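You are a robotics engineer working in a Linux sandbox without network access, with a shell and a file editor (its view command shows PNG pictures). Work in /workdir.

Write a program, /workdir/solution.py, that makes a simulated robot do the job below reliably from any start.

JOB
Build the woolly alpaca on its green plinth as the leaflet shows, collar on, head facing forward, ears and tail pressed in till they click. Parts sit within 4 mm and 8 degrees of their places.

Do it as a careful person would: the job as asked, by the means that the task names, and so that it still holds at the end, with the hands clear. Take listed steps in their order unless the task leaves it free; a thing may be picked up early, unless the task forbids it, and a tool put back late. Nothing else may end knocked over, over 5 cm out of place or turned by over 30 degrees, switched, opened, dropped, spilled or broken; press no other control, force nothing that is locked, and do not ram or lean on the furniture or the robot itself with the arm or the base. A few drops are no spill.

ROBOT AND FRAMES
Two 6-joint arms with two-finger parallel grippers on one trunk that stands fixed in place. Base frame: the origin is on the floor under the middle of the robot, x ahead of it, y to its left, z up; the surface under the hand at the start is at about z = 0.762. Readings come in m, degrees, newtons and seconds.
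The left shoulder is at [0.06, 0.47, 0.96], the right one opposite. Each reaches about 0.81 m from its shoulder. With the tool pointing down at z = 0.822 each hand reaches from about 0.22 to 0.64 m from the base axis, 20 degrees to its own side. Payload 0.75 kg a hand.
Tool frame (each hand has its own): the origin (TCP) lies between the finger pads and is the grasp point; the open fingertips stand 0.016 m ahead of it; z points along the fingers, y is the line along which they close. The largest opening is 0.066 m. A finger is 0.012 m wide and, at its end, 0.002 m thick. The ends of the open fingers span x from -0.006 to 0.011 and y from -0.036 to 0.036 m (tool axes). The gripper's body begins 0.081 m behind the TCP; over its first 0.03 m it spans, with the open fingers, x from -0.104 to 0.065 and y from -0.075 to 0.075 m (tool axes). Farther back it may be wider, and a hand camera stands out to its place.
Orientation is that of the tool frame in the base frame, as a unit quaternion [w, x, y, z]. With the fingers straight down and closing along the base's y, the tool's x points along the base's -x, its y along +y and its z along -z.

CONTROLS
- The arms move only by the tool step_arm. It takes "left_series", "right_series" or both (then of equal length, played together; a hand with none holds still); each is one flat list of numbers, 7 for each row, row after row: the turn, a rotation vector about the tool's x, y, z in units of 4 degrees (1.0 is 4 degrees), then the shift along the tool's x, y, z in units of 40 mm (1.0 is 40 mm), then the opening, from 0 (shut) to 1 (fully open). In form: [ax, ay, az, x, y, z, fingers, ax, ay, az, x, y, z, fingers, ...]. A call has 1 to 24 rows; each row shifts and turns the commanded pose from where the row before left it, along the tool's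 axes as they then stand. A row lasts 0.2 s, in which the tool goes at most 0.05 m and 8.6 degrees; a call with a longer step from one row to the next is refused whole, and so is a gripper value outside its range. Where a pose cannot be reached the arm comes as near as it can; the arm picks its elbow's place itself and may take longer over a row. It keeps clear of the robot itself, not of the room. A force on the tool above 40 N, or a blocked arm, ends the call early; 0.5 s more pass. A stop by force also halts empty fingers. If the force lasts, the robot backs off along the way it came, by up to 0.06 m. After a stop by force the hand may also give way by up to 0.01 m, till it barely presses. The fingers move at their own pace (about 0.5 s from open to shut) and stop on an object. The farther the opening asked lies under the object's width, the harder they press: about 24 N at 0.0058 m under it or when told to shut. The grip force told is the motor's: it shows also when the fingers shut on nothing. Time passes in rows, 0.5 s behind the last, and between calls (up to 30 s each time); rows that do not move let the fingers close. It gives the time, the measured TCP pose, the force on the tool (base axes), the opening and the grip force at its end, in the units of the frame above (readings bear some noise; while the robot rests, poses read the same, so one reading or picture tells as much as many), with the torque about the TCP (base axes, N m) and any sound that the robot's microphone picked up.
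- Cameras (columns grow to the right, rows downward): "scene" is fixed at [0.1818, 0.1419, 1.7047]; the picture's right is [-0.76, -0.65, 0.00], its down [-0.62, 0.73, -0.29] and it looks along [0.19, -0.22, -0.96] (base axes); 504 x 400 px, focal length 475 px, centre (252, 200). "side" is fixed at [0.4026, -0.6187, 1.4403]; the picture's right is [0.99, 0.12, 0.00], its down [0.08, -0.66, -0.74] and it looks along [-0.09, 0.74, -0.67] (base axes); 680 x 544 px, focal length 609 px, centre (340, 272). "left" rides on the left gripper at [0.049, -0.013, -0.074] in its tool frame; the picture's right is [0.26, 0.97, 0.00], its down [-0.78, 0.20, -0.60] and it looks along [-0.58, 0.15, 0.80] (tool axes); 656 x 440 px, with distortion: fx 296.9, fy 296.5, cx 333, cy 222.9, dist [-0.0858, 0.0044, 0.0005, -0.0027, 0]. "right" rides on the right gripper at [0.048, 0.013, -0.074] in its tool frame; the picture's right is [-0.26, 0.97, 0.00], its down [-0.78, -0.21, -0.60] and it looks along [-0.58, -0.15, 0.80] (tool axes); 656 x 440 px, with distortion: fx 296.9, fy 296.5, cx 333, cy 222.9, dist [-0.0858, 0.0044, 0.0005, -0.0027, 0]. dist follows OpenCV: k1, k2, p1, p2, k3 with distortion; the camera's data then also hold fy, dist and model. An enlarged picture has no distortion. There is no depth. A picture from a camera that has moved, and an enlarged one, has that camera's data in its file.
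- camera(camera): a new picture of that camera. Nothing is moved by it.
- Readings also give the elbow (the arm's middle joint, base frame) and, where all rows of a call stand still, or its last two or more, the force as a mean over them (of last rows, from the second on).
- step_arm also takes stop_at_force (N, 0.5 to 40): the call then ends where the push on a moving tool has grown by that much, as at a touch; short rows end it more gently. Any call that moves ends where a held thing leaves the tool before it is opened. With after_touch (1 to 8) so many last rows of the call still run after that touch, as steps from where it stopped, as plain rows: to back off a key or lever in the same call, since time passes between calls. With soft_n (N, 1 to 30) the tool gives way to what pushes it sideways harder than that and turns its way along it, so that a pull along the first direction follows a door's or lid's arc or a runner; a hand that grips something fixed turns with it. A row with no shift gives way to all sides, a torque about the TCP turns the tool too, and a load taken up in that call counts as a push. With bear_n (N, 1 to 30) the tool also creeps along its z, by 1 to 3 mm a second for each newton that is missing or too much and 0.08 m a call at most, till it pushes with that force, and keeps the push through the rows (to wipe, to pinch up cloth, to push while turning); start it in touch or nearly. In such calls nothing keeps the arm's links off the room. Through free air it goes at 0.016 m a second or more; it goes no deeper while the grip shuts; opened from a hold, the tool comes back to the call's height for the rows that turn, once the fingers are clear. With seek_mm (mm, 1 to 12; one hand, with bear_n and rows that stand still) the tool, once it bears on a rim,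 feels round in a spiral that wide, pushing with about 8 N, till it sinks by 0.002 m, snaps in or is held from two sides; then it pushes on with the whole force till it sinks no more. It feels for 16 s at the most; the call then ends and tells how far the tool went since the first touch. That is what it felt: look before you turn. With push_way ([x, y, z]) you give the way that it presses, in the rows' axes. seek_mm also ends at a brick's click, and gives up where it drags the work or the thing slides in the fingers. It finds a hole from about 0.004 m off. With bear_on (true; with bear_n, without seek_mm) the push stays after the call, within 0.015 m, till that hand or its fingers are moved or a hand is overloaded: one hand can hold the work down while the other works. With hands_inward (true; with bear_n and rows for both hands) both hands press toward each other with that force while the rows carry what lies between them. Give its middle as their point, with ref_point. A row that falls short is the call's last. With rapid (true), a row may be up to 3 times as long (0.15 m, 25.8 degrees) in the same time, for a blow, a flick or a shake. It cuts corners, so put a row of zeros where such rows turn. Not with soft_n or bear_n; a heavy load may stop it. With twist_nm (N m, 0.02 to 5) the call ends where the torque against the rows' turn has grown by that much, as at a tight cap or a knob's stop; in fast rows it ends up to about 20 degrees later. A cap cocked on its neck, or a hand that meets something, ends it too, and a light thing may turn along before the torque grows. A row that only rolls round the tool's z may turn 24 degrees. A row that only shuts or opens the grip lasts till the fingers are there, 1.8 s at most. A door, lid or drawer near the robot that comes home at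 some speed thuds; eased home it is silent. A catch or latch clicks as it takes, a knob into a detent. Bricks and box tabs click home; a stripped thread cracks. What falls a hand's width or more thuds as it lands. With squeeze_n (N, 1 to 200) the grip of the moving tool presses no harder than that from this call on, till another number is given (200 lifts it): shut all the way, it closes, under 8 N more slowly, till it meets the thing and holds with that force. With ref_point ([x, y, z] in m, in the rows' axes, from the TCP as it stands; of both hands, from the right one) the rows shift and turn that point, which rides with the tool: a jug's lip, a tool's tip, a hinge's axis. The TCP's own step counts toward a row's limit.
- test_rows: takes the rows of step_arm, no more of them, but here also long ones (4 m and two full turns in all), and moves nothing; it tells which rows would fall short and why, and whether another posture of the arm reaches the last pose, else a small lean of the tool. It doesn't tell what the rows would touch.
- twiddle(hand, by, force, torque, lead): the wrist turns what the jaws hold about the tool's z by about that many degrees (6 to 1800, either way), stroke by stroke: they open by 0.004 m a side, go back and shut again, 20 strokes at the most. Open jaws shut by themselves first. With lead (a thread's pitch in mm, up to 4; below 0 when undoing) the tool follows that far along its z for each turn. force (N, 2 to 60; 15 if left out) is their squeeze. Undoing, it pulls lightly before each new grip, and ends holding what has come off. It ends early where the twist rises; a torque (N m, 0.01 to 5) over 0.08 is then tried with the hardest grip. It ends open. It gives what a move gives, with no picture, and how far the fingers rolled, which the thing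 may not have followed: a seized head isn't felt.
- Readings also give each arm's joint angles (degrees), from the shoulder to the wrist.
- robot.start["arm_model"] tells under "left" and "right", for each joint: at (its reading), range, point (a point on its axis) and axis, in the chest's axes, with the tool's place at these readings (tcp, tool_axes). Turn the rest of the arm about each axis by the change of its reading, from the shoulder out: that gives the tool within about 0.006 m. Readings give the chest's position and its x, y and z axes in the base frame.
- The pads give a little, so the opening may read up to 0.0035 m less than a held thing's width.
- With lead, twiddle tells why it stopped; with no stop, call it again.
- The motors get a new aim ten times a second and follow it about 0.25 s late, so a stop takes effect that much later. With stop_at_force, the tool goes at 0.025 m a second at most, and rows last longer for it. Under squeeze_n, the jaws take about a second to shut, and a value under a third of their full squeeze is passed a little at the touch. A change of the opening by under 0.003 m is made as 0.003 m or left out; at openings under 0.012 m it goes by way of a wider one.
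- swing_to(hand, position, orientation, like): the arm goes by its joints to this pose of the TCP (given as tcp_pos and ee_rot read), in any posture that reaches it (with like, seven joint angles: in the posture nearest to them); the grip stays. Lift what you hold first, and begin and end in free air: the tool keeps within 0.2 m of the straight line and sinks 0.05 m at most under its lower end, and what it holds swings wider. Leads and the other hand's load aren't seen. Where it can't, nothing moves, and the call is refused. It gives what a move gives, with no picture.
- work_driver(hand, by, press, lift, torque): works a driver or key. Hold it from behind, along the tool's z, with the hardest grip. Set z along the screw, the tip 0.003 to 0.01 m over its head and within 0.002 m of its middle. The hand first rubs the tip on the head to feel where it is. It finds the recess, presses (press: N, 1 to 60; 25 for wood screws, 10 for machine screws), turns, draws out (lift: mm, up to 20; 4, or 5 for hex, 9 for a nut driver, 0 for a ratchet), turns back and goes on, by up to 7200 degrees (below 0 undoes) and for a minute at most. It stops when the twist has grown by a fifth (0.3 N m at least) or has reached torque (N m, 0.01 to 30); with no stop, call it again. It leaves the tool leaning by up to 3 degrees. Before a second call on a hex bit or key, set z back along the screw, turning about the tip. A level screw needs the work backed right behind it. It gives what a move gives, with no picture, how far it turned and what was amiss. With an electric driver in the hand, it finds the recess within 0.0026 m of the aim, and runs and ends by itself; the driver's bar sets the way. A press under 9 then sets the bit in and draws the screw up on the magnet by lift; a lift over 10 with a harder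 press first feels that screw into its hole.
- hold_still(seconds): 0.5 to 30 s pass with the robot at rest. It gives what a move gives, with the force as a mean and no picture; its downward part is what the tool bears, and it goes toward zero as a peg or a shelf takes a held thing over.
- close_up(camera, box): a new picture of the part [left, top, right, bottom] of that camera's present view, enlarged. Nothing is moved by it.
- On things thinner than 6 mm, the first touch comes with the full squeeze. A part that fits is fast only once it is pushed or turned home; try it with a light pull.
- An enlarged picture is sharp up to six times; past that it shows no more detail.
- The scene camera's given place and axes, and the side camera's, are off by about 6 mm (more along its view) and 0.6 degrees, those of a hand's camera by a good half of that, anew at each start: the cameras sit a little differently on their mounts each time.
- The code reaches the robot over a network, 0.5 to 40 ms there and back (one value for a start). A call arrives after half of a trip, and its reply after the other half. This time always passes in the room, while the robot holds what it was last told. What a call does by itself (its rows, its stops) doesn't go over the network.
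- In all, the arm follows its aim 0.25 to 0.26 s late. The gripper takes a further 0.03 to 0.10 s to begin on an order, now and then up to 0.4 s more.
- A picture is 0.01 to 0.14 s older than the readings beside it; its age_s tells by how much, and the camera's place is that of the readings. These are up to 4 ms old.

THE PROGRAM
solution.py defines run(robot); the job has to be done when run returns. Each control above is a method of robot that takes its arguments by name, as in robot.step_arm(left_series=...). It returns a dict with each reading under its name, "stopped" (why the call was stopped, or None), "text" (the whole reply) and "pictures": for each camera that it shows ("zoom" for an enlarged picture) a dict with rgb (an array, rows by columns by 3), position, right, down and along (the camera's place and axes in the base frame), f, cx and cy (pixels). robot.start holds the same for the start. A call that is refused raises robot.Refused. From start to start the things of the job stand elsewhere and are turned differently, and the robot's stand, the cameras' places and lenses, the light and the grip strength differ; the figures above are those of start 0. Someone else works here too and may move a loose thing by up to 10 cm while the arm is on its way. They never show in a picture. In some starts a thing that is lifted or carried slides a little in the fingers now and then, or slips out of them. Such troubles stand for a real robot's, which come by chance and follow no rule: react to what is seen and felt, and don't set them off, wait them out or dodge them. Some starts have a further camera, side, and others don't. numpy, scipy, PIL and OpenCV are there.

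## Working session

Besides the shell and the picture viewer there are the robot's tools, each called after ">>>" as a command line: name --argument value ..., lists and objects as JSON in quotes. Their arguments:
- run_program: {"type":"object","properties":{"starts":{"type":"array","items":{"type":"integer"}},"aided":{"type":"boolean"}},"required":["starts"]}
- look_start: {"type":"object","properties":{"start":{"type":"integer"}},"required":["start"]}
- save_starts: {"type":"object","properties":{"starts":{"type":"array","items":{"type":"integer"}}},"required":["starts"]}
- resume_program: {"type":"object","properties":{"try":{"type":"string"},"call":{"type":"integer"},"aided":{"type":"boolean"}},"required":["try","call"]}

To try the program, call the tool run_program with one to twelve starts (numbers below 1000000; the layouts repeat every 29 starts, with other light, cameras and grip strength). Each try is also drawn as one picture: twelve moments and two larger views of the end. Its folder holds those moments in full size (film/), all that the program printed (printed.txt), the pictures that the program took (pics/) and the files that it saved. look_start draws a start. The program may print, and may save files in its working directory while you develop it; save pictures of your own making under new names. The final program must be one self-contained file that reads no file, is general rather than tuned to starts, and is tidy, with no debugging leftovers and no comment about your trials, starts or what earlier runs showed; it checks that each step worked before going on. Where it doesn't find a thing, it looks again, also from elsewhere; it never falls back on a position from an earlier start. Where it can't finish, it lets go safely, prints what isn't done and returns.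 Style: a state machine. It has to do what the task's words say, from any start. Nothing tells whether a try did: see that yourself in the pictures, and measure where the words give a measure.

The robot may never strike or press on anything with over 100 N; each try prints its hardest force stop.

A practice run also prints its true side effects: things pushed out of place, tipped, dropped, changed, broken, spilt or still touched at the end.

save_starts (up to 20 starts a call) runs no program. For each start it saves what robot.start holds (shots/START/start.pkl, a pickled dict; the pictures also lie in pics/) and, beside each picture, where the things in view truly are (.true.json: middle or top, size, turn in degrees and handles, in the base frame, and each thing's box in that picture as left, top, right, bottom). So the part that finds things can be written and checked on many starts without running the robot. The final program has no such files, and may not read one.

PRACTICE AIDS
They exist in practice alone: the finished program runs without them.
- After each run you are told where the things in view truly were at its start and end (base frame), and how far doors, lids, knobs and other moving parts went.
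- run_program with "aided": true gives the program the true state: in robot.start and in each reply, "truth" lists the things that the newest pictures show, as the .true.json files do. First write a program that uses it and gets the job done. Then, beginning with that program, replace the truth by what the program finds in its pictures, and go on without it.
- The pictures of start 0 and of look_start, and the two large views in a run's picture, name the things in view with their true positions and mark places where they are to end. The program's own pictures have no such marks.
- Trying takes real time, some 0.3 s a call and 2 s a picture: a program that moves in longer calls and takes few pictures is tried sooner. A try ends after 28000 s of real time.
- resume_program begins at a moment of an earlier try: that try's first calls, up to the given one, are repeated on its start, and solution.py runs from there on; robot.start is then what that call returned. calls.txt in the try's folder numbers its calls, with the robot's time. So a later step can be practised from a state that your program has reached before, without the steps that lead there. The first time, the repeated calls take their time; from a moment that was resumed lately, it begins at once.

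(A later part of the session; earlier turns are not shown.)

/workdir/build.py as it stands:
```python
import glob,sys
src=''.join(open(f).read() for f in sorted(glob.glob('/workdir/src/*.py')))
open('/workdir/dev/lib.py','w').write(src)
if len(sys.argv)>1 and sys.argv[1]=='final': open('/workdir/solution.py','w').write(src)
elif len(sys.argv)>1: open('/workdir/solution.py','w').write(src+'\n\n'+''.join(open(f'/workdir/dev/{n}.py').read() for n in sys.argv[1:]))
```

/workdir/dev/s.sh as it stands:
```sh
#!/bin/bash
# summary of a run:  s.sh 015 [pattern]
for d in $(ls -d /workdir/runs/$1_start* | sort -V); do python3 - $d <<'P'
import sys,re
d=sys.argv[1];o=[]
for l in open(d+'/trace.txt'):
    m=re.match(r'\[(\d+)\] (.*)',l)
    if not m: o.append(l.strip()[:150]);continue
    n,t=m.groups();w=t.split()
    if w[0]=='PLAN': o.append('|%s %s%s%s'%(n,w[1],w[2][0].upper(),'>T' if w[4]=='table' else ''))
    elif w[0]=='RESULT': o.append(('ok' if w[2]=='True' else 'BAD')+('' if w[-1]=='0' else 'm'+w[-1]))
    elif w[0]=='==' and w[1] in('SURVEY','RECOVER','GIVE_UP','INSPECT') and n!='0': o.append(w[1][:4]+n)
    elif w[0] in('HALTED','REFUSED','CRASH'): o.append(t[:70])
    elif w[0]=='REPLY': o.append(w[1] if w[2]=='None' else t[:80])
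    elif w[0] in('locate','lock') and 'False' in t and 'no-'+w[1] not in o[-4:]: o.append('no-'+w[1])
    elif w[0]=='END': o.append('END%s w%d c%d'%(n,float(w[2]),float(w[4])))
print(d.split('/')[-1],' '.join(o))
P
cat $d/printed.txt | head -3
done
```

>>> run_program --starts '[180,187,188,189,190,191,192,193]'

```text
start 180: the program ran to its end; ended at 709 s after 616 calls; force stops 0; side effects: none; picture: runs/037_start180/film.png
truly, at the start (base frame, m): alpaca plinth middle [0.479, -0.081, 0.773], turned 0.0 degrees; alpaca leg middle [0.405, 0.153, 0.811], turned -76.0 degrees; alpaca leg middle [0.457, 0.166, 0.811], turned -76.0 degrees; alpaca leg middle [0.417, 0.106, 0.811], turned -76.0 degrees; alpaca leg middle [0.469, 0.12, 0.811], turned -76.0 degrees; alpaca body middle [0.292, 0.071, 0.786], turned -84.0 degrees; alpaca neck middle [0.339, -0.158, 0.803], turned -156.0 degrees; beaded collar middle [0.566, -0.174, 0.767], turned 51.0 degrees; alpaca head middle [0.276, -0.233, 0.778], turned 79.0 degrees; alpaca ear middle [0.4, -0.207, 0.768], turned 12.0 degrees; alpaca ear middle [0.465, -0.252, 0.768], turned 59.0 degrees; pompom tail middle [0.527, 0.009, 0.771], turned -24.0 degrees; leg rack middle [0.437, 0.136, 0.774], turned -76.0 degrees; parts rack middle [0.398, -0.265, 0.774], turned -92.0 degrees; woolly alpaca leaflet middle [0.725, -0.032, 0.895], turned -86.0 degrees; folder middle [0.345, 0.429, 0.81], turned -88.0 degrees
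truly, at the end (base frame, m): alpaca plinth middle [0.478, -0.082, 0.773], turned -1.0 degrees; alpaca leg middle [0.438, -0.095, 0.809], turned 43.0 degrees; alpaca leg middle [0.518, -0.069, 0.809], turned 16.0 degrees; alpaca leg middle [0.518, -0.095, 0.809], turned -76.0 degrees; alpaca leg middle [0.438, -0.068, 0.809], turned -5.0 degrees; alpaca body middle [0.478, -0.082, 0.86], turned 180.0 degrees; alpaca neck middle [0.439, -0.082, 0.91], turned 179.0 degrees; beaded collar middle [0.438, -0.082, 0.887], turned 52.0 degrees; alpaca head middle [0.427, -0.081, 0.954], turned 179.0 degrees; alpaca ear middle [0.442, -0.072, 0.98], turned -121.0 degrees; alpaca ear middle [0.441, -0.091, 0.98], turned -161.0 degrees; pompom tail middle [0.524, -0.082, 0.89], turned 122.0 degrees; paste tub lid middle [0.36, 0.702, 0.908], turned -90.0 degrees; folder middle [0.345, 0.429, 0.81], turned -88.0 degrees; folder middle [0.345, 0.433, 0.8], turned -93.0 degrees; folder middle [0.345, 0.451, 0.79], turned -85.0 degrees

start 187: the program ran to its end; ended at 681 s after 564 calls; force stops 0; side effects: none; picture: runs/037_start187/film.png
truly, at the start (base frame, m): alpaca plinth middle [0.435, -0.02, 0.773], turned -90.0 degrees; alpaca leg middle [0.46, 0.194, 0.811], turned -71.0 degrees; alpaca leg middle [0.511, 0.212, 0.811], turned -71.0 degrees; alpaca leg middle [0.476, 0.149, 0.811], turned -71.0 degrees; alpaca leg middle [0.527, 0.167, 0.811], turned -71.0 degrees; alpaca body middle [0.539, -0.105, 0.786], turned 99.0 degrees; alpaca neck middle [0.316, -0.014, 0.803], turned -107.0 degrees; beaded collar middle [0.338, -0.077, 0.767], turned -34.0 degrees; alpaca head middle [0.261, -0.184, 0.778], turned -176.0 degrees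; alpaca ear middle [0.537, -0.203, 0.768], turned 32.0 degrees; alpaca ear middle [0.43, -0.133, 0.768], turned 138.0 degrees; pompom tail middle [0.431, 0.086, 0.771], turned -3.0 degrees; leg rack middle [0.494, 0.18, 0.774], turned -71.0 degrees; parts rack middle [0.415, -0.2, 0.774], turned -90.0 degrees; folder middle [0.345, 0.479, 0.81], turned -88.0 degrees; folder middle [0.345, 0.483, 0.8], turned -93.0 degrees
truly, at the end (base frame, m): alpaca plinth middle [0.435, -0.02, 0.773], turned -89.0 degrees; alpaca leg middle [0.447, 0.02, 0.809], turned 137.0 degrees; alpaca leg middle [0.421, 0.02, 0.809], turned 179.0 degrees; alpaca leg middle [0.448, -0.06, 0.809], turned -169.0 degrees; alpaca leg middle [0.422, -0.06, 0.809], turned -45.0 degrees; alpaca body middle [0.434, -0.02, 0.86], turned 91.0 degrees; alpaca neck middle [0.434, 0.02, 0.91], turned -179.0 degrees; beaded collar middle [0.433, 0.02, 0.887], turned -35.0 degrees; alpaca head middle [0.434, 0.032, 0.954], turned 91.0 degrees; alpaca ear middle [0.424, 0.017, 0.98], turned -146.0 degrees; alpaca ear middle [0.443, 0.017, 0.98], turned 100.0 degrees; pompom tail middle [0.435, -0.066, 0.89], turned 116.0 degrees; folder middle [0.345, 0.479, 0.81], turned -88.0 degrees; folder middle [0.345, 0.483, 0.8], turned -93.0 degrees; folder middle [0.345, 0.501, 0.79], turned -85.0 degrees; folder middle [0.345, 0.491, 0.778], turned -92.0 degrees

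start 188: the program ran to its end; ended at 729 s after 642 calls; force stops 0; side effects: none; picture: runs/037_start188/film.png
truly, at the start (base frame, m): alpaca plinth middle [0.507, 0.04, 0.773], turned -87.0 degrees; alpaca leg middle [0.357, 0.288, 0.811], turned -89.0 degrees; alpaca leg middle [0.411, 0.289, 0.811], turned -89.0 degrees; alpaca leg middle [0.358, 0.24, 0.811], turned -89.0 degrees; alpaca leg middle [0.412, 0.241, 0.811], turned -89.0 degrees; alpaca body middle [0.276, 0.147, 0.786], turned -86.0 degrees; alpaca neck middle [0.269, 0.029, 0.803], turned 83.0 degrees; beaded collar middle [0.335, 0.029, 0.767], turned -114.0 degrees; alpaca head middle [0.579, -0.131, 0.778], turned -25.0 degrees; alpaca ear middle [0.28, -0.077, 0.768], turned -65.0 degrees; alpaca ear middle [0.372, -0.048, 0.768], turned 78.0 degrees; pompom tail middle [0.341, -0.092, 0.771], turned -37.0 degrees; parts rack middle [0.415, -0.1, 0.774], turned -90.0 degrees; leg rack middle [0.385, 0.265, 0.774], turned -89.0 degrees
truly, at the end (base frame, m): alpaca plinth middle [0.507, 0.039, 0.773], turned -87.0 degrees; alpaca leg middle [0.492, 0.078, 0.809], turned 138.0 degrees; alpaca leg middle [0.496, -0.001, 0.809], turned 123.0 degrees; alpaca leg middle [0.518, 0.08, 0.809], turned 142.0 degrees; alpaca leg middle [0.523, 0.0, 0.809], turned 107.0 degrees; alpaca body middle [0.507, 0.039, 0.86], turned 93.0 degrees; alpaca neck middle [0.505, 0.079, 0.91], turned 3.0 degrees; beaded collar middle [0.505, 0.079, 0.887], turned -95.0 degrees; alpaca head middle [0.505, 0.091, 0.954], turned 93.0 degrees; alpaca ear middle [0.515, 0.077, 0.98], turned -117.0 degrees; alpaca ear middle [0.496, 0.076, 0.98], turned 142.0 degrees; pompom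 tail middle [0.51, -0.007, 0.89], turned 131.0 degrees; folder middle [0.345, 0.579, 0.81], turned -88.0 degrees; folder middle [0.345, 0.583, 0.8], turned -93.0 degrees; folder middle [0.345, 0.601, 0.79], turned -85.0 degrees; folder middle [0.345, 0.591, 0.778], turned -92.0 degrees

start 189: the program ran to its end; ended at 718 s after 584 calls; force stops 0; side effects: none; picture: runs/037_start189/film.png
truly, at the start (base frame, m): alpaca plinth middle [0.387, 0.01, 0.773], turned 5.0 degrees; alpaca leg middle [0.455, 0.233, 0.811], turned -67.0 degrees; alpaca leg middle [0.504, 0.254, 0.811], turned -67.0 degrees; alpaca leg middle [0.473, 0.188, 0.811], turned -67.0 degrees; alpaca leg middle [0.523, 0.21, 0.811], turned -67.0 degrees; alpaca body middle [0.323, 0.257, 0.786], turned -89.0 degrees; alpaca neck middle [0.491, -0.127, 0.803], turned -100.0 degrees; beaded collar middle [0.533, -0.051, 0.767], turned -103.0 degrees; alpaca head middle [0.259, 0.004, 0.778], turned -114.0 degrees; alpaca ear middle [0.32, -0.131, 0.768], turned 130.0 degrees; alpaca ear middle [0.344, 0.132, 0.768], turned -49.0 degrees; pompom tail middle [0.545, 0.035, 0.771], turned 6.0 degrees; parts rack middle [0.415, -0.1, 0.774], turned -90.0 degrees; leg rack middle [0.489, 0.221, 0.774], turned -67.0 degrees; woolly alpaca leaflet middle [0.701, 0.064, 0.895], turned -89.0 degrees
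truly, at the end (base frame, m): alpaca plinth middle [0.388, 0.01, 0.773], turned 5.0 degrees; alpaca leg middle [0.349, -0.007, 0.809], turned -68.0 degrees; alpaca leg middle [0.427, 0.026, 0.809], turned 35.0 degrees; alpaca leg middle [0.347, 0.019, 0.809], turned -85.0 degrees; alpaca leg middle [0.429, 0.001, 0.809], turned -69.0 degrees; alpaca body middle [0.388, 0.01, 0.86], turned -175.0 degrees; alpaca neck middle [0.348, 0.006, 0.91], turned 6.0 degrees; beaded collar middle [0.349, 0.007, 0.887], turned -97.0 degrees; alpaca head middle [0.336, 0.005, 0.954], turned -174.0 degrees; alpaca ear middle [0.352, -0.003, 0.98], turned -116.0 degrees; alpaca ear middle [0.35, 0.016, 0.98], turned 93.0 degrees; pompom tail middle [0.434, 0.014, 0.89], turned 36.0 degrees; folder middle [0.345, 0.579, 0.81], turned -88.0 degrees; folder middle [0.345, 0.583, 0.8], turned -93.0 degrees; folder middle [0.345, 0.601, 0.79], turned -85.0 degrees; folder middle [0.345, 0.591, 0.778], turned -92.0 degrees

start 190: the program ran to its end; ended at 680 s after 567 calls; force stops 0; side effects: none; picture: runs/037_start190/film.png
truly, at the start (base frame, m): alpaca plinth middle [0.435, -0.02, 0.773], turned -90.0 degrees; alpaca leg middle [0.385, 0.234, 0.811], turned -91.0 degrees; alpaca leg middle [0.439, 0.232, 0.811], turned -91.0 degrees; alpaca leg middle [0.384, 0.186, 0.811], turned -91.0 degrees; alpaca leg middle [0.438, 0.185, 0.811], turned -91.0 degrees; alpaca body middle [0.285, 0.043, 0.786], turned 3.0 degrees; alpaca neck middle [0.489, -0.211, 0.803], turned 159.0 degrees; beaded collar middle [0.447, 0.105, 0.767], turned -107.0 degrees; alpaca head middle [0.521, 0.0, 0.778], turned -90.0 degrees; alpaca ear middle [0.324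, -0.19, 0.768], turned 155.0 degrees; alpaca ear middle [0.275, -0.151, 0.768], turned -18.0 degrees; pompom tail middle [0.294, -0.037, 0.771], turned -23.0 degrees; leg rack middle [0.411, 0.209, 0.774], turned -91.0 degrees; parts rack middle [0.415, -0.2, 0.774], turned -90.0 degrees; woolly alpaca leaflet middle [0.705, -0.061, 0.895], turned -92.0 degrees; folder middle [0.345, 0.479, 0.81], turned -88.0 degrees
truly, at the end (base frame, m): alpaca plinth middle [0.434, -0.019, 0.773], turned -89.0 degrees; alpaca leg middle [0.421, 0.021, 0.809], turned 138.0 degrees; alpaca leg middle [0.422, -0.059, 0.809], turned 114.0 degrees; alpaca leg middle [0.447, 0.021, 0.809], turned 123.0 degrees; alpaca leg middle [0.448, -0.059, 0.809], turned 121.0 degrees; alpaca body middle [0.434, -0.019, 0.86], turned 91.0 degrees; alpaca neck middle [0.433, 0.021, 0.91], turned -89.0 degrees; beaded collar middle [0.434, 0.021, 0.887], turned -109.0 degrees; alpaca head middle [0.433, 0.033, 0.954], turned 91.0 degrees; alpaca ear middle [0.424, 0.018, 0.98], turned -138.0 degrees; alpaca ear middle [0.443, 0.018, 0.98], turned -109.0 degrees; pompom tail middle [0.435, -0.065, 0.89], turned -131.0 degrees; folder middle [0.345, 0.479, 0.81], turned -88.0 degrees; folder middle [0.345, 0.483, 0.8], turned -93.0 degrees; folder middle [0.345, 0.501, 0.79], turned -85.0 degrees; folder middle [0.345, 0.491, 0.778], turned -92.0 degrees

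start 191: the program ran to its end; ended at 685 s after 598 calls; force stops 0; side effects: none; picture: runs/037_start191/film.png
truly, at the start (base frame, m): alpaca plinth middle [0.496, -0.054, 0.773], turned 16.0 degrees; alpaca leg middle [0.471, 0.223, 0.811], turned -111.0 degrees; alpaca leg middle [0.522, 0.204, 0.811], turned -111.0 degrees; alpaca leg middle [0.454, 0.178, 0.811], turned -111.0 degrees; alpaca leg middle [0.504, 0.159, 0.811], turned -111.0 degrees; alpaca body middle [0.323, 0.049, 0.786], turned -110.0 degrees; alpaca neck middle [0.298, -0.201, 0.803], turned 55.0 degrees; beaded collar middle [0.507, -0.195, 0.767], turned 105.0 degrees; alpaca head middle [0.496, 0.046, 0.778], turned -2.0 degrees; alpaca ear middle [0.241, -0.013, 0.768], turned -98.0 degrees; alpaca ear middle [0.291, -0.147, 0.768], turned -162.0 degrees; pompom tail middle [0.433, -0.218, 0.79], turned 20.0 degrees; leg rack middle [0.488, 0.191, 0.774], turned -111.0 degrees; parts rack middle [0.406, -0.239, 0.774], turned -91.0 degrees; folder middle [0.345, 0.479, 0.81], turned -88.0 degrees; woolly alpaca leaflet middle [0.711, -0.014, 0.895], turned -92.0 degrees
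truly, at the end (base frame, m): alpaca plinth middle [0.497, -0.055, 0.773], turned 15.0 degrees; alpaca leg middle [0.462, -0.078, 0.809], turned 92.0 degrees; alpaca leg middle [0.532, -0.031, 0.809], turned 137.0 degrees; alpaca leg middle [0.539, -0.057, 0.809], turned 139.0 degrees; alpaca leg middle [0.455, -0.053, 0.809], turned 151.0 degrees; alpaca body middle [0.497, -0.055, 0.86], turned -164.0 degrees; alpaca neck middle [0.458, -0.066, 0.91], turned -165.0 degrees; beaded collar middle [0.458, -0.066, 0.887], turned 108.0 degrees; alpaca head middle [0.447, -0.069, 0.954], turned -165.0 degrees; alpaca ear middle [0.459, -0.056, 0.98], turned 141.0 degrees; alpaca ear middle [0.464, -0.074, 0.98], turned -139.0 degrees; pompom tail middle [0.541, -0.042, 0.89], turned 160.0 degrees; folder middle [0.345, 0.479, 0.81], turned -88.0 degrees; folder middle [0.345, 0.483, 0.8], turned -93.0 degrees; folder middle [0.345, 0.501, 0.79], turned -85.0 degrees; folder middle [0.345, 0.491, 0.778], turned -92.0 degrees

start 192: the program ran to its end; ended at 698 s after 568 calls; force stops 0; side effects: none; picture: runs/037_start192/film.png
truly, at the start (base frame, m): alpaca plinth middle [0.422, 0.013, 0.773], turned -80.0 degrees; alpaca leg middle [0.465, 0.181, 0.811], turned -87.0 degrees; alpaca leg middle [0.519, 0.183, 0.811], turned -87.0 degrees; alpaca leg middle [0.467, 0.133, 0.811], turned -87.0 degrees; alpaca leg middle [0.521, 0.135, 0.811], turned -87.0 degrees; alpaca body middle [0.37, 0.187, 0.786], turned -80.0 degrees; alpaca neck middle [0.346, -0.116, 0.803], turned -177.0 degrees; beaded collar middle [0.519, 0.003, 0.767], turned 166.0 degrees; alpaca head middle [0.254, 0.009, 0.778], turned -9.0 degrees; alpaca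 ear middle [0.327, -0.019, 0.768], turned 24.0 degrees; alpaca ear middle [0.337, -0.231, 0.768], turned 111.0 degrees; pompom tail middle [0.269, -0.212, 0.771], turned 169.0 degrees; leg rack middle [0.493, 0.158, 0.774], turned -87.0 degrees; parts rack middle [0.415, -0.2, 0.774], turned -90.0 degrees; woolly alpaca leaflet middle [0.71, 0.045, 0.895], turned -76.0 degrees; folder middle [0.345, 0.479, 0.81], turned -88.0 degrees
truly, at the end (base frame, m): alpaca plinth middle [0.422, 0.013, 0.773], turned -80.0 degrees; alpaca leg middle [0.402, 0.05, 0.809], turned 98.0 degrees; alpaca leg middle [0.442, -0.025, 0.809], turned -127.0 degrees; alpaca leg middle [0.428, 0.054, 0.809], turned -81.0 degrees; alpaca leg middle [0.416, -0.029, 0.809], turned -96.0 degrees; alpaca body middle [0.422, 0.013, 0.86], turned 100.0 degrees; alpaca neck middle [0.415, 0.052, 0.91], turned -170.0 degrees; beaded collar middle [0.414, 0.053, 0.887], turned 178.0 degrees; alpaca head middle [0.413, 0.064, 0.954], turned 99.0 degrees; alpaca ear middle [0.425, 0.051, 0.98], turned 59.0 degrees; alpaca ear middle [0.406, 0.047, 0.98], turned -111.0 degrees; pompom tail middle [0.43, -0.033, 0.89], turned -118.0 degrees; folder middle [0.345, 0.479, 0.81], turned -88.0 degrees; folder middle [0.345, 0.483, 0.8], turned -93.0 degrees; folder middle [0.345, 0.501, 0.79], turned -85.0 degrees; folder middle [0.345, 0.491, 0.778], turned -92.0 degrees

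start 193: the program ran to its end; ended at 608 s after 541 calls; force stops 0; side effects: none; picture: runs/037_start193/film.png
truly, at the start (base frame, m): alpaca plinth middle [0.456, 0.014, 0.773], turned 78.0 degrees; alpaca leg middle [0.364, 0.208, 0.811], turned -67.0 degrees; alpaca leg middle [0.413, 0.229, 0.811], turned -67.0 degrees; alpaca leg middle [0.382, 0.164, 0.811], turned -67.0 degrees; alpaca leg middle [0.432, 0.185, 0.811], turned -67.0 degrees; alpaca body middle [0.299, 0.055, 0.786], turned -169.0 degrees; alpaca neck middle [0.247, -0.026, 0.803], turned -88.0 degrees; beaded collar middle [0.294, -0.202, 0.767], turned -53.0 degrees; alpaca head middle [0.312, -0.12, 0.778], turned -79.0 degrees; alpaca ear middle [0.489, -0.138, 0.768], turned 74.0 degrees; alpaca ear middle [0.503, -0.188, 0.768], turned -83.0 degrees; pompom tail middle [0.528, -0.237, 0.771], turned -14.0 degrees; parts rack middle [0.415, -0.2, 0.774], turned -90.0 degrees; leg rack middle [0.398, 0.196, 0.774], turned -67.0 degrees; folder middle [0.345, 0.479, 0.81], turned -88.0 degrees; folder middle [0.345, 0.483, 0.8], turned -93.0 degrees
truly, at the end (base frame, m): alpaca plinth middle [0.456, 0.014, 0.773], turned 77.0 degrees; alpaca leg middle [0.452, 0.055, 0.809], turned 153.0 degrees; alpaca leg middle [0.435, -0.023, 0.809], turned 153.0 degrees; alpaca leg middle [0.46, -0.028, 0.809], turned 138.0 degrees; alpaca leg middle [0.477, 0.05, 0.809], turned 151.0 degrees; alpaca body middle [0.456, 0.013, 0.86], turned -102.0 degrees; alpaca neck middle [0.448, -0.026, 0.91], turned 168.0 degrees; beaded collar middle [0.448, -0.025, 0.887], turned 174.0 degrees; alpaca head middle [0.445, -0.037, 0.954], turned -102.0 degrees; alpaca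 ear middle [0.439, -0.021, 0.98], turned -164.0 degrees; alpaca ear middle [0.457, -0.025, 0.98], turned -128.0 degrees; pompom tail middle [0.466, 0.058, 0.89], turned -124.0 degrees; folder middle [0.345, 0.479, 0.81], turned -88.0 degrees; folder middle [0.345, 0.483, 0.8], turned -93.0 degrees; folder middle [0.345, 0.501, 0.79], turned -85.0 degrees; folder middle [0.345, 0.491, 0.778], turned -92.0 degrees
```

```bash
cd /workdir && python3 build.py final && bash dev/s.sh 037 | cut -c1-800
```

```text
037_start180 no-tail |44 legR ok |90 legL ok |140 legL ok |177 legL ok |224 bodyR ok |260 tailL snap ok |313 neckL ok |363 collarR ok |416 headR ok |458 earR snap ok |515 earR>T |551 earL snap ok INSP606 END616 w1176 c162
037_start187 |43 earR>T |74 legL ok |118 legL ok |161 legL ok |201 legL ok |243 bodyR ok |277 tailL snap ok |332 neckL ok |371 collarL ok |420 headR ok |456 earL snap ok |511 earR snap ok INSP558 END564 w1162 c172
037_start188 |44 legL ok |87 legL ok |137 legL ok |184 legL ok |228 bodyL ok |266 tailL snap ok |313 neckL ok |362 collarL ok |411 headR>T |446 headL SURV449 |462 headL ok |502 earR snap ok |557 earL>T |585 earL snap ok INSP636 END642 w1186 c141
037_start189 |46 headL>T |72 legL ok |115 legL ok |159 legL ok |199 legL ok |237 bodyL ok |278 tailL snap ok |330 neckR ok |372 collarR ok |421 headL SURV423 |437 headL ok |480 earR snap ok |527 earL snap ok INSP576 END584 w1192 c199
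037_start190 |44 headL>T |74 legL ok |111 legL ok |153 legL ok |206 legL ok |249 bodyR ok |286 tailR snap ok |326 neckR ok |376 collarL ok |419 headR ok |462 earR snap ok |511 earR snap ok INSP561 END567 w1180 c160
037_start191 no-False |48 legL |52 legL ok |93 legL ok |145 legL ok |187 legL ok |232 bodyR ok |277 tailR |281 tailR snap okm3 |331 neckR ok |376 collarR ok |417 headL>T |450 headR ok |492 earR snap ok |539 earL snap ok INSP590 END598 w1086 c116
037_start192 |43 collarL>T |69 legL ok |110 legL ok |159 legL ok |199 legL ok |237 bodyL ok |271 tailR snap ok |321 neckL ok |369 collarL ok |421 headL ok |453 earR snap ok |505 earL snap ok INSP562 END568 w1157 c172
037_start193 |43 legL ok |89 legL ok |134 legL ok |172 legL ok |220 bodyR ok |263 tailR snap ok |309 neckR ok |349 collarR ok |394 headR ok |433 earR snap ok |486 earR snap ok INSP535 END541 w1040 c124
```

```bash
cd /workdir && cmp solution.py old/final_033.py && echo "same as tested final" && sed -n 1,32p solution.py && grep -n -i 'open(\|pickle\|truth\|print(\|debug\|trial\|start [0-9]\|earlier\|TODO\|imwrite\|sleep' solution.py; awk 'length>120' solution.py | wc -l; python3 dev/unused.py | head -2
```

```text
same as tested final
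"""Builds the woolly alpaca on its plinth with two arms.

The program knows the shapes of the kit's parts, finds them in the overhead picture, and keeps one joint estimate of
where the parts, the cameras and the arms' joints truly are, which every further picture corrects. One hand takes a
part and brings it over its seat while the other one's camera watches from the side. The state machine that runs
the job is the class Job, at the end of the file.
"""

import itertools
import math
from collections import Counter, namedtuple
from enum import Enum, auto
from functools import cached_property, lru_cache

import cv2
import numpy as np
from scipy.spatial import ConvexHull

cv2.setNumThreads(1)

MM = 1e-3
DEG = math.pi / 180
TABLE_Z = 0.762
UP = np.array([0.0, 0.0, 1.0])
HANDS = ("left", "right")


# ----------------------------------------------------------------------------------------------
# Rigid transforms
# ----------------------------------------------------------------------------------------------

def rot_x(a):
2843:            print("Not done: these parts may not sit right:", ", ".join(part.name for part in gone + off))
2848:        print("Not done:", ", ".join(name for name, _ in self.open_steps()) or "the last inspection")
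0
const _ 1217
comments:
```

>>> run_program --starts '[194,195,196,197,198,199]'

```text
start 194: the program ran to its end; ended at 709 s after 634 calls; force stops 0; side effects: none; picture: runs/038_start194/film.png
truly, at the start (base frame, m): alpaca plinth middle [0.465, 0.047, 0.773], turned -90.0 degrees; alpaca leg middle [0.506, 0.218, 0.811], turned -72.0 degrees; alpaca leg middle [0.557, 0.235, 0.811], turned -72.0 degrees; alpaca leg middle [0.52, 0.173, 0.811], turned -72.0 degrees; alpaca leg middle [0.572, 0.189, 0.811], turned -72.0 degrees; alpaca body middle [0.389, 0.232, 0.786], turned -61.0 degrees; alpaca neck middle [0.575, -0.179, 0.803], turned 131.0 degrees; beaded collar middle [0.351, -0.128, 0.767], turned -177.0 degrees; alpaca head middle [0.39, -0.039, 0.778], turned -90.0 degrees; alpaca ear middle [0.383, -0.188, 0.768], turned -125.0 degrees; alpaca ear middle [0.466, -0.07, 0.768], turned 166.0 degrees; pompom tail middle [0.588, -0.117, 0.771], turned 30.0 degrees; paste tub lid middle [0.41, 0.802, 0.908], turned -90.0 degrees; paste tub middle [0.41, 0.802, 0.836], turned -90.0 degrees; parts rack middle [0.476, -0.125, 0.774], turned -90.0 degrees; folder middle [0.395, 0.529, 0.81], turned -88.0 degrees
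truly, at the end (base frame, m): alpaca plinth middle [0.465, 0.047, 0.773], turned -89.0 degrees; alpaca leg middle [0.451, 0.087, 0.809], turned -90.0 degrees; alpaca leg middle [0.477, 0.088, 0.809], turned -121.0 degrees; alpaca leg middle [0.452, 0.007, 0.809], turned -43.0 degrees; alpaca leg middle [0.478, 0.008, 0.809], turned -57.0 degrees; alpaca body middle [0.465, 0.048, 0.86], turned 91.0 degrees; alpaca neck middle [0.464, 0.088, 0.91], turned 91.0 degrees; beaded collar middle [0.464, 0.088, 0.887], turned -163.0 degrees; alpaca head middle [0.464, 0.1, 0.954], turned 90.0 degrees; alpaca ear middle [0.455, 0.085, 0.98], turned -153.0 degrees; alpaca ear middle [0.474, 0.085, 0.98], turned -121.0 degrees; pompom tail middle [0.465, 0.002, 0.89], turned 148.0 degrees; folder middle [0.395, 0.529, 0.81], turned -88.0 degrees; folder middle [0.395, 0.533, 0.8], turned -93.0 degrees; folder middle [0.395, 0.551, 0.79], turned -85.0 degrees; folder middle [0.395, 0.541, 0.778], turned -92.0 degrees

start 195: the program ran to its end; ended at 678 s after 608 calls; force stops 0; side effects: none; picture: runs/038_start195/film.png
truly, at the start (base frame, m): alpaca plinth middle [0.485, 0.03, 0.773], turned -90.0 degrees; alpaca leg middle [0.449, 0.21, 0.811], turned -61.0 degrees; alpaca leg middle [0.497, 0.236, 0.811], turned -61.0 degrees; alpaca leg middle [0.473, 0.168, 0.811], turned -61.0 degrees; alpaca leg middle [0.52, 0.194, 0.811], turned -61.0 degrees; alpaca body middle [0.337, 0.146, 0.786], turned -93.0 degrees; alpaca neck middle [0.309, -0.138, 0.803], turned -154.0 degrees; beaded collar middle [0.387, 0.009, 0.767], turned 132.0 degrees; alpaca head middle [0.308, -0.029, 0.778], turned -116.0 degrees; alpaca ear middle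 [0.42, -0.142, 0.768], turned -96.0 degrees; alpaca ear middle [0.552, 0.004, 0.768], turned 154.0 degrees; pompom tail middle [0.373, -0.042, 0.771], turned -132.0 degrees; parts rack middle [0.48, -0.122, 0.774], turned -89.0 degrees; leg rack middle [0.485, 0.202, 0.774], turned -61.0 degrees; woolly alpaca leaflet middle [0.731, 0.052, 0.895], turned -92.0 degrees; folder middle [0.395, 0.529, 0.81], turned -88.0 degrees
truly, at the end (base frame, m): alpaca plinth middle [0.486, 0.028, 0.773], turned -90.0 degrees; alpaca leg middle [0.473, -0.012, 0.809], turned 164.0 degrees; alpaca leg middle [0.473, 0.068, 0.809], turned -91.0 degrees; alpaca leg middle [0.499, -0.012, 0.809], turned 179.0 degrees; alpaca leg middle [0.499, 0.068, 0.809], turned -59.0 degrees; alpaca body middle [0.486, 0.028, 0.86], turned -90.0 degrees; alpaca neck middle [0.486, -0.012, 0.91], turned 180.0 degrees; beaded collar middle [0.486, -0.012, 0.887], turned 116.0 degrees; alpaca head middle [0.486, -0.024, 0.954], turned -90.0 degrees; alpaca ear middle [0.495, -0.009, 0.98], turned 136.0 degrees; alpaca ear middle [0.476, -0.009, 0.98], turned -87.0 degrees; pompom tail middle [0.486, 0.074, 0.89], turned 77.0 degrees; folder middle [0.395, 0.529, 0.81], turned -88.0 degrees; folder middle [0.395, 0.533, 0.8], turned -93.0 degrees; folder middle [0.395, 0.551, 0.79], turned -85.0 degrees; folder middle [0.395, 0.541, 0.778], turned -92.0 degrees

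start 196: the program ran to its end; ended at 661 s after 592 calls; force stops 0; side effects: none; picture: runs/038_start196/film.png
truly, at the start (base frame, m): alpaca plinth middle [0.47, 0.052, 0.773], turned -179.0 degrees; alpaca leg middle [0.451, 0.238, 0.811], turned -127.0 degrees; alpaca leg middle [0.494, 0.206, 0.811], turned -127.0 degrees; alpaca leg middle [0.422, 0.2, 0.811], turned -127.0 degrees; alpaca leg middle [0.465, 0.168, 0.811], turned -127.0 degrees; alpaca body middle [0.331, 0.198, 0.786], turned -82.0 degrees; alpaca neck middle [0.366, -0.137, 0.803], turned 91.0 degrees; beaded collar middle [0.347, -0.165, 0.767], turned 178.0 degrees; alpaca head middle [0.32, -0.057, 0.778], turned 85.0 degrees; alpaca ear middle [0.34, -0.128, 0.768], turned -100.0 degrees; alpaca ear middle [0.569, -0.08, 0.768], turned -146.0 degrees; pompom tail middle [0.398, -0.185, 0.771], turned 4.0 degrees; parts rack middle [0.465, -0.15, 0.774], turned -90.0 degrees; leg rack middle [0.458, 0.203, 0.774], turned -127.0 degrees
truly, at the end (base frame, m): alpaca plinth middle [0.469, 0.052, 0.773], turned -179.0 degrees; alpaca leg middle [0.429, 0.038, 0.809], turned -136.0 degrees; alpaca leg middle [0.509, 0.066, 0.809], turned -28.0 degrees; alpaca leg middle [0.429, 0.064, 0.809], turned 54.0 degrees; alpaca leg middle [0.51, 0.039, 0.809], turned 106.0 degrees; alpaca body middle [0.469, 0.052, 0.86], turned -179.0 degrees; alpaca neck middle [0.429, 0.051, 0.91], turned 92.0 degrees; beaded collar middle [0.429, 0.052, 0.887], turned -33.0 degrees; alpaca head middle [0.417, 0.05, 0.954], turned -178.0 degrees; alpaca ear middle [0.432, 0.042, 0.98], turned -121.0 degrees; alpaca ear middle [0.432, 0.061, 0.98], turned -83.0 degrees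; pompom tail middle [0.515, 0.053, 0.89], turned 26.0 degrees; folder middle [0.395, 0.529, 0.81], turned -88.0 degrees; folder middle [0.395, 0.533, 0.8], turned -93.0 degrees; folder middle [0.395, 0.551, 0.79], turned -85.0 degrees; folder middle [0.395, 0.541, 0.778], turned -92.0 degrees

start 197: the program ran to its end; ended at 671 s after 622 calls; force stops 0; side effects: none; picture: runs/038_start197/film.png
truly, at the start (base frame, m): alpaca plinth middle [0.495, 0.018, 0.773], turned -2.0 degrees; alpaca leg middle [0.495, 0.214, 0.811], turned -75.0 degrees; alpaca leg middle [0.548, 0.228, 0.811], turned -75.0 degrees; alpaca leg middle [0.507, 0.168, 0.811], turned -75.0 degrees; alpaca leg middle [0.56, 0.181, 0.811], turned -75.0 degrees; alpaca body middle [0.319, 0.193, 0.786], turned -135.0 degrees; alpaca neck middle [0.338, -0.135, 0.803], turned 95.0 degrees; beaded collar middle [0.284, -0.129, 0.767], turned -140.0 degrees; alpaca head middle [0.317, 0.008, 0.778], turned 9.0 degrees; alpaca ear middle [0.45, -0.077, 0.768], turned -163.0 degrees; alpaca ear middle [0.541, 0.098, 0.768], turned -22.0 degrees; pompom tail middle [0.238, 0.001, 0.771], turned -103.0 degrees; leg rack middle [0.528, 0.198, 0.774], turned -75.0 degrees; parts rack middle [0.52, -0.118, 0.774], turned -77.0 degrees; woolly alpaca leaflet middle [0.712, 0.043, 0.895], turned -88.0 degrees; folder middle [0.345, 0.579, 0.81], turned -88.0 degrees
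truly, at the end (base frame, m): alpaca plinth middle [0.496, 0.018, 0.773], turned -2.0 degrees; alpaca leg middle [0.456, 0.032, 0.809], turned 125.0 degrees; alpaca leg middle [0.536, 0.029, 0.809], turned -138.0 degrees; alpaca leg middle [0.535, 0.003, 0.809], turned 179.0 degrees; alpaca leg middle [0.455, 0.006, 0.809], turned -98.0 degrees; alpaca body middle [0.496, 0.017, 0.86], turned 178.0 degrees; alpaca neck middle [0.456, 0.019, 0.91], turned 88.0 degrees; beaded collar middle [0.455, 0.019, 0.888], turned -120.0 degrees; alpaca head middle [0.444, 0.019, 0.954], turned 179.0 degrees; alpaca ear middle [0.459, 0.009, 0.98], turned -116.0 degrees; alpaca ear middle [0.459, 0.028, 0.98], turned 93.0 degrees; pompom tail middle [0.542, 0.016, 0.89], turned -139.0 degrees; folder middle [0.345, 0.579, 0.81], turned -88.0 degrees; folder middle [0.345, 0.583, 0.8], turned -93.0 degrees; folder middle [0.345, 0.601, 0.79], turned -85.0 degrees; folder middle [0.345, 0.591, 0.778], turned -92.0 degrees

start 198: the program ran to its end; ended at 648 s after 600 calls; force stops 0; side effects: none; picture: runs/038_start198/film.png
truly, at the start (base frame, m): alpaca plinth middle [0.516, 0.017, 0.773], turned -94.0 degrees; alpaca leg middle [0.492, 0.249, 0.811], turned -75.0 degrees; alpaca leg middle [0.544, 0.264, 0.811], turned -75.0 degrees; alpaca leg middle [0.505, 0.203, 0.811], turned -75.0 degrees; alpaca leg middle [0.557, 0.217, 0.811], turned -75.0 degrees; alpaca body middle [0.382, 0.25, 0.786], turned 95.0 degrees; alpaca neck middle [0.291, -0.124, 0.803], turned 103.0 degrees; beaded collar middle [0.352, -0.14, 0.767], turned -98.0 degrees; alpaca head middle [0.406, 0.007, 0.778], turned -2.0 degrees; alpaca ear middle [0.352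, 0.061, 0.768], turned -90.0 degrees; alpaca ear middle [0.587, 0.105, 0.768], turned 93.0 degrees; pompom tail middle [0.356, -0.089, 0.771], turned -141.0 degrees; parts rack middle [0.465, -0.15, 0.774], turned -90.0 degrees; leg rack middle [0.525, 0.233, 0.774], turned -75.0 degrees
truly, at the end (base frame, m): alpaca plinth middle [0.517, 0.016, 0.773], turned -93.0 degrees; alpaca leg middle [0.501, -0.023, 0.809], turned 161.0 degrees; alpaca leg middle [0.532, 0.055, 0.809], turned -109.0 degrees; alpaca leg middle [0.527, -0.025, 0.809], turned 161.0 degrees; alpaca leg middle [0.506, 0.057, 0.809], turned -92.0 degrees; alpaca body middle [0.517, 0.016, 0.86], turned 87.0 degrees; alpaca neck middle [0.519, 0.056, 0.91], turned -94.0 degrees; beaded collar middle [0.519, 0.056, 0.887], turned -87.0 degrees; alpaca head middle [0.52, 0.068, 0.954], turned 87.0 degrees; alpaca ear middle [0.529, 0.052, 0.98], turned -137.0 degrees; alpaca ear middle [0.51, 0.054, 0.98], turned 178.0 degrees; pompom tail middle [0.514, -0.03, 0.89], turned -75.0 degrees; folder middle [0.395, 0.529, 0.81], turned -88.0 degrees; folder middle [0.395, 0.533, 0.8], turned -93.0 degrees; folder middle [0.395, 0.551, 0.79], turned -85.0 degrees; folder middle [0.395, 0.541, 0.778], turned -92.0 degrees

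start 199: the program ran to its end; ended at 664 s after 592 calls; force stops 0; side effects: none; picture: runs/038_start199/film.png
truly, at the start (base frame, m): alpaca plinth middle [0.397, 0.009, 0.773], turned -84.0 degrees; alpaca leg middle [0.415, 0.206, 0.811], turned -98.0 degrees; alpaca leg middle [0.469, 0.199, 0.811], turned -98.0 degrees; alpaca leg middle [0.409, 0.159, 0.811], turned -98.0 degrees; alpaca leg middle [0.462, 0.152, 0.811], turned -98.0 degrees; alpaca body middle [0.271, 0.141, 0.786], turned -65.0 degrees; alpaca neck middle [0.305, -0.179, 0.803], turned -136.0 degrees; beaded collar middle [0.53, -0.131, 0.767], turned -67.0 degrees; alpaca head middle [0.335, -0.114, 0.778], turned 177.0 degrees; alpaca ear middle [0.257, -0.034, 0.768], turned 53.0 degrees; alpaca ear middle [0.459, -0.14, 0.768], turned -51.0 degrees; pompom tail middle [0.474, -0.208, 0.771], turned 64.0 degrees; parts rack middle [0.402, -0.205, 0.774], turned -84.0 degrees; leg rack middle [0.439, 0.179, 0.774], turned -98.0 degrees; folder middle [0.345, 0.479, 0.81], turned -88.0 degrees; woolly alpaca leaflet middle [0.673, 0.011, 0.895], turned -90.0 degrees
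truly, at the end (base frame, m): alpaca plinth middle [0.397, 0.009, 0.773], turned -84.0 degrees; alpaca leg middle [0.406, 0.05, 0.809], turned -113.0 degrees; alpaca leg middle [0.414, -0.03, 0.809], turned 110.0 degrees; alpaca leg middle [0.388, -0.033, 0.809], turned 142.0 degrees; alpaca leg middle [0.38, 0.047, 0.809], turned -130.0 degrees; alpaca body middle [0.397, 0.008, 0.86], turned -84.0 degrees; alpaca neck middle [0.401, -0.031, 0.91], turned 5.0 degrees; beaded collar middle [0.401, -0.032, 0.887], turned -47.0 degrees; alpaca head middle [0.402, -0.043, 0.954], turned -85.0 degrees; alpaca ear middle [0.41, -0.028, 0.98], turned -98.0 degrees; alpaca ear middle [0.391, -0.029, 0.98], turned 109.0 degrees; pompom tail middle [0.392, 0.054, 0.89], turned -38.0 degrees; folder middle [0.345, 0.479, 0.81], turned -88.0 degrees; folder middle [0.345, 0.483, 0.8], turned -93.0 degrees; folder middle [0.345, 0.501, 0.79], turned -85.0 degrees; folder middle [0.345, 0.491, 0.778], turned -92.0 degrees
```

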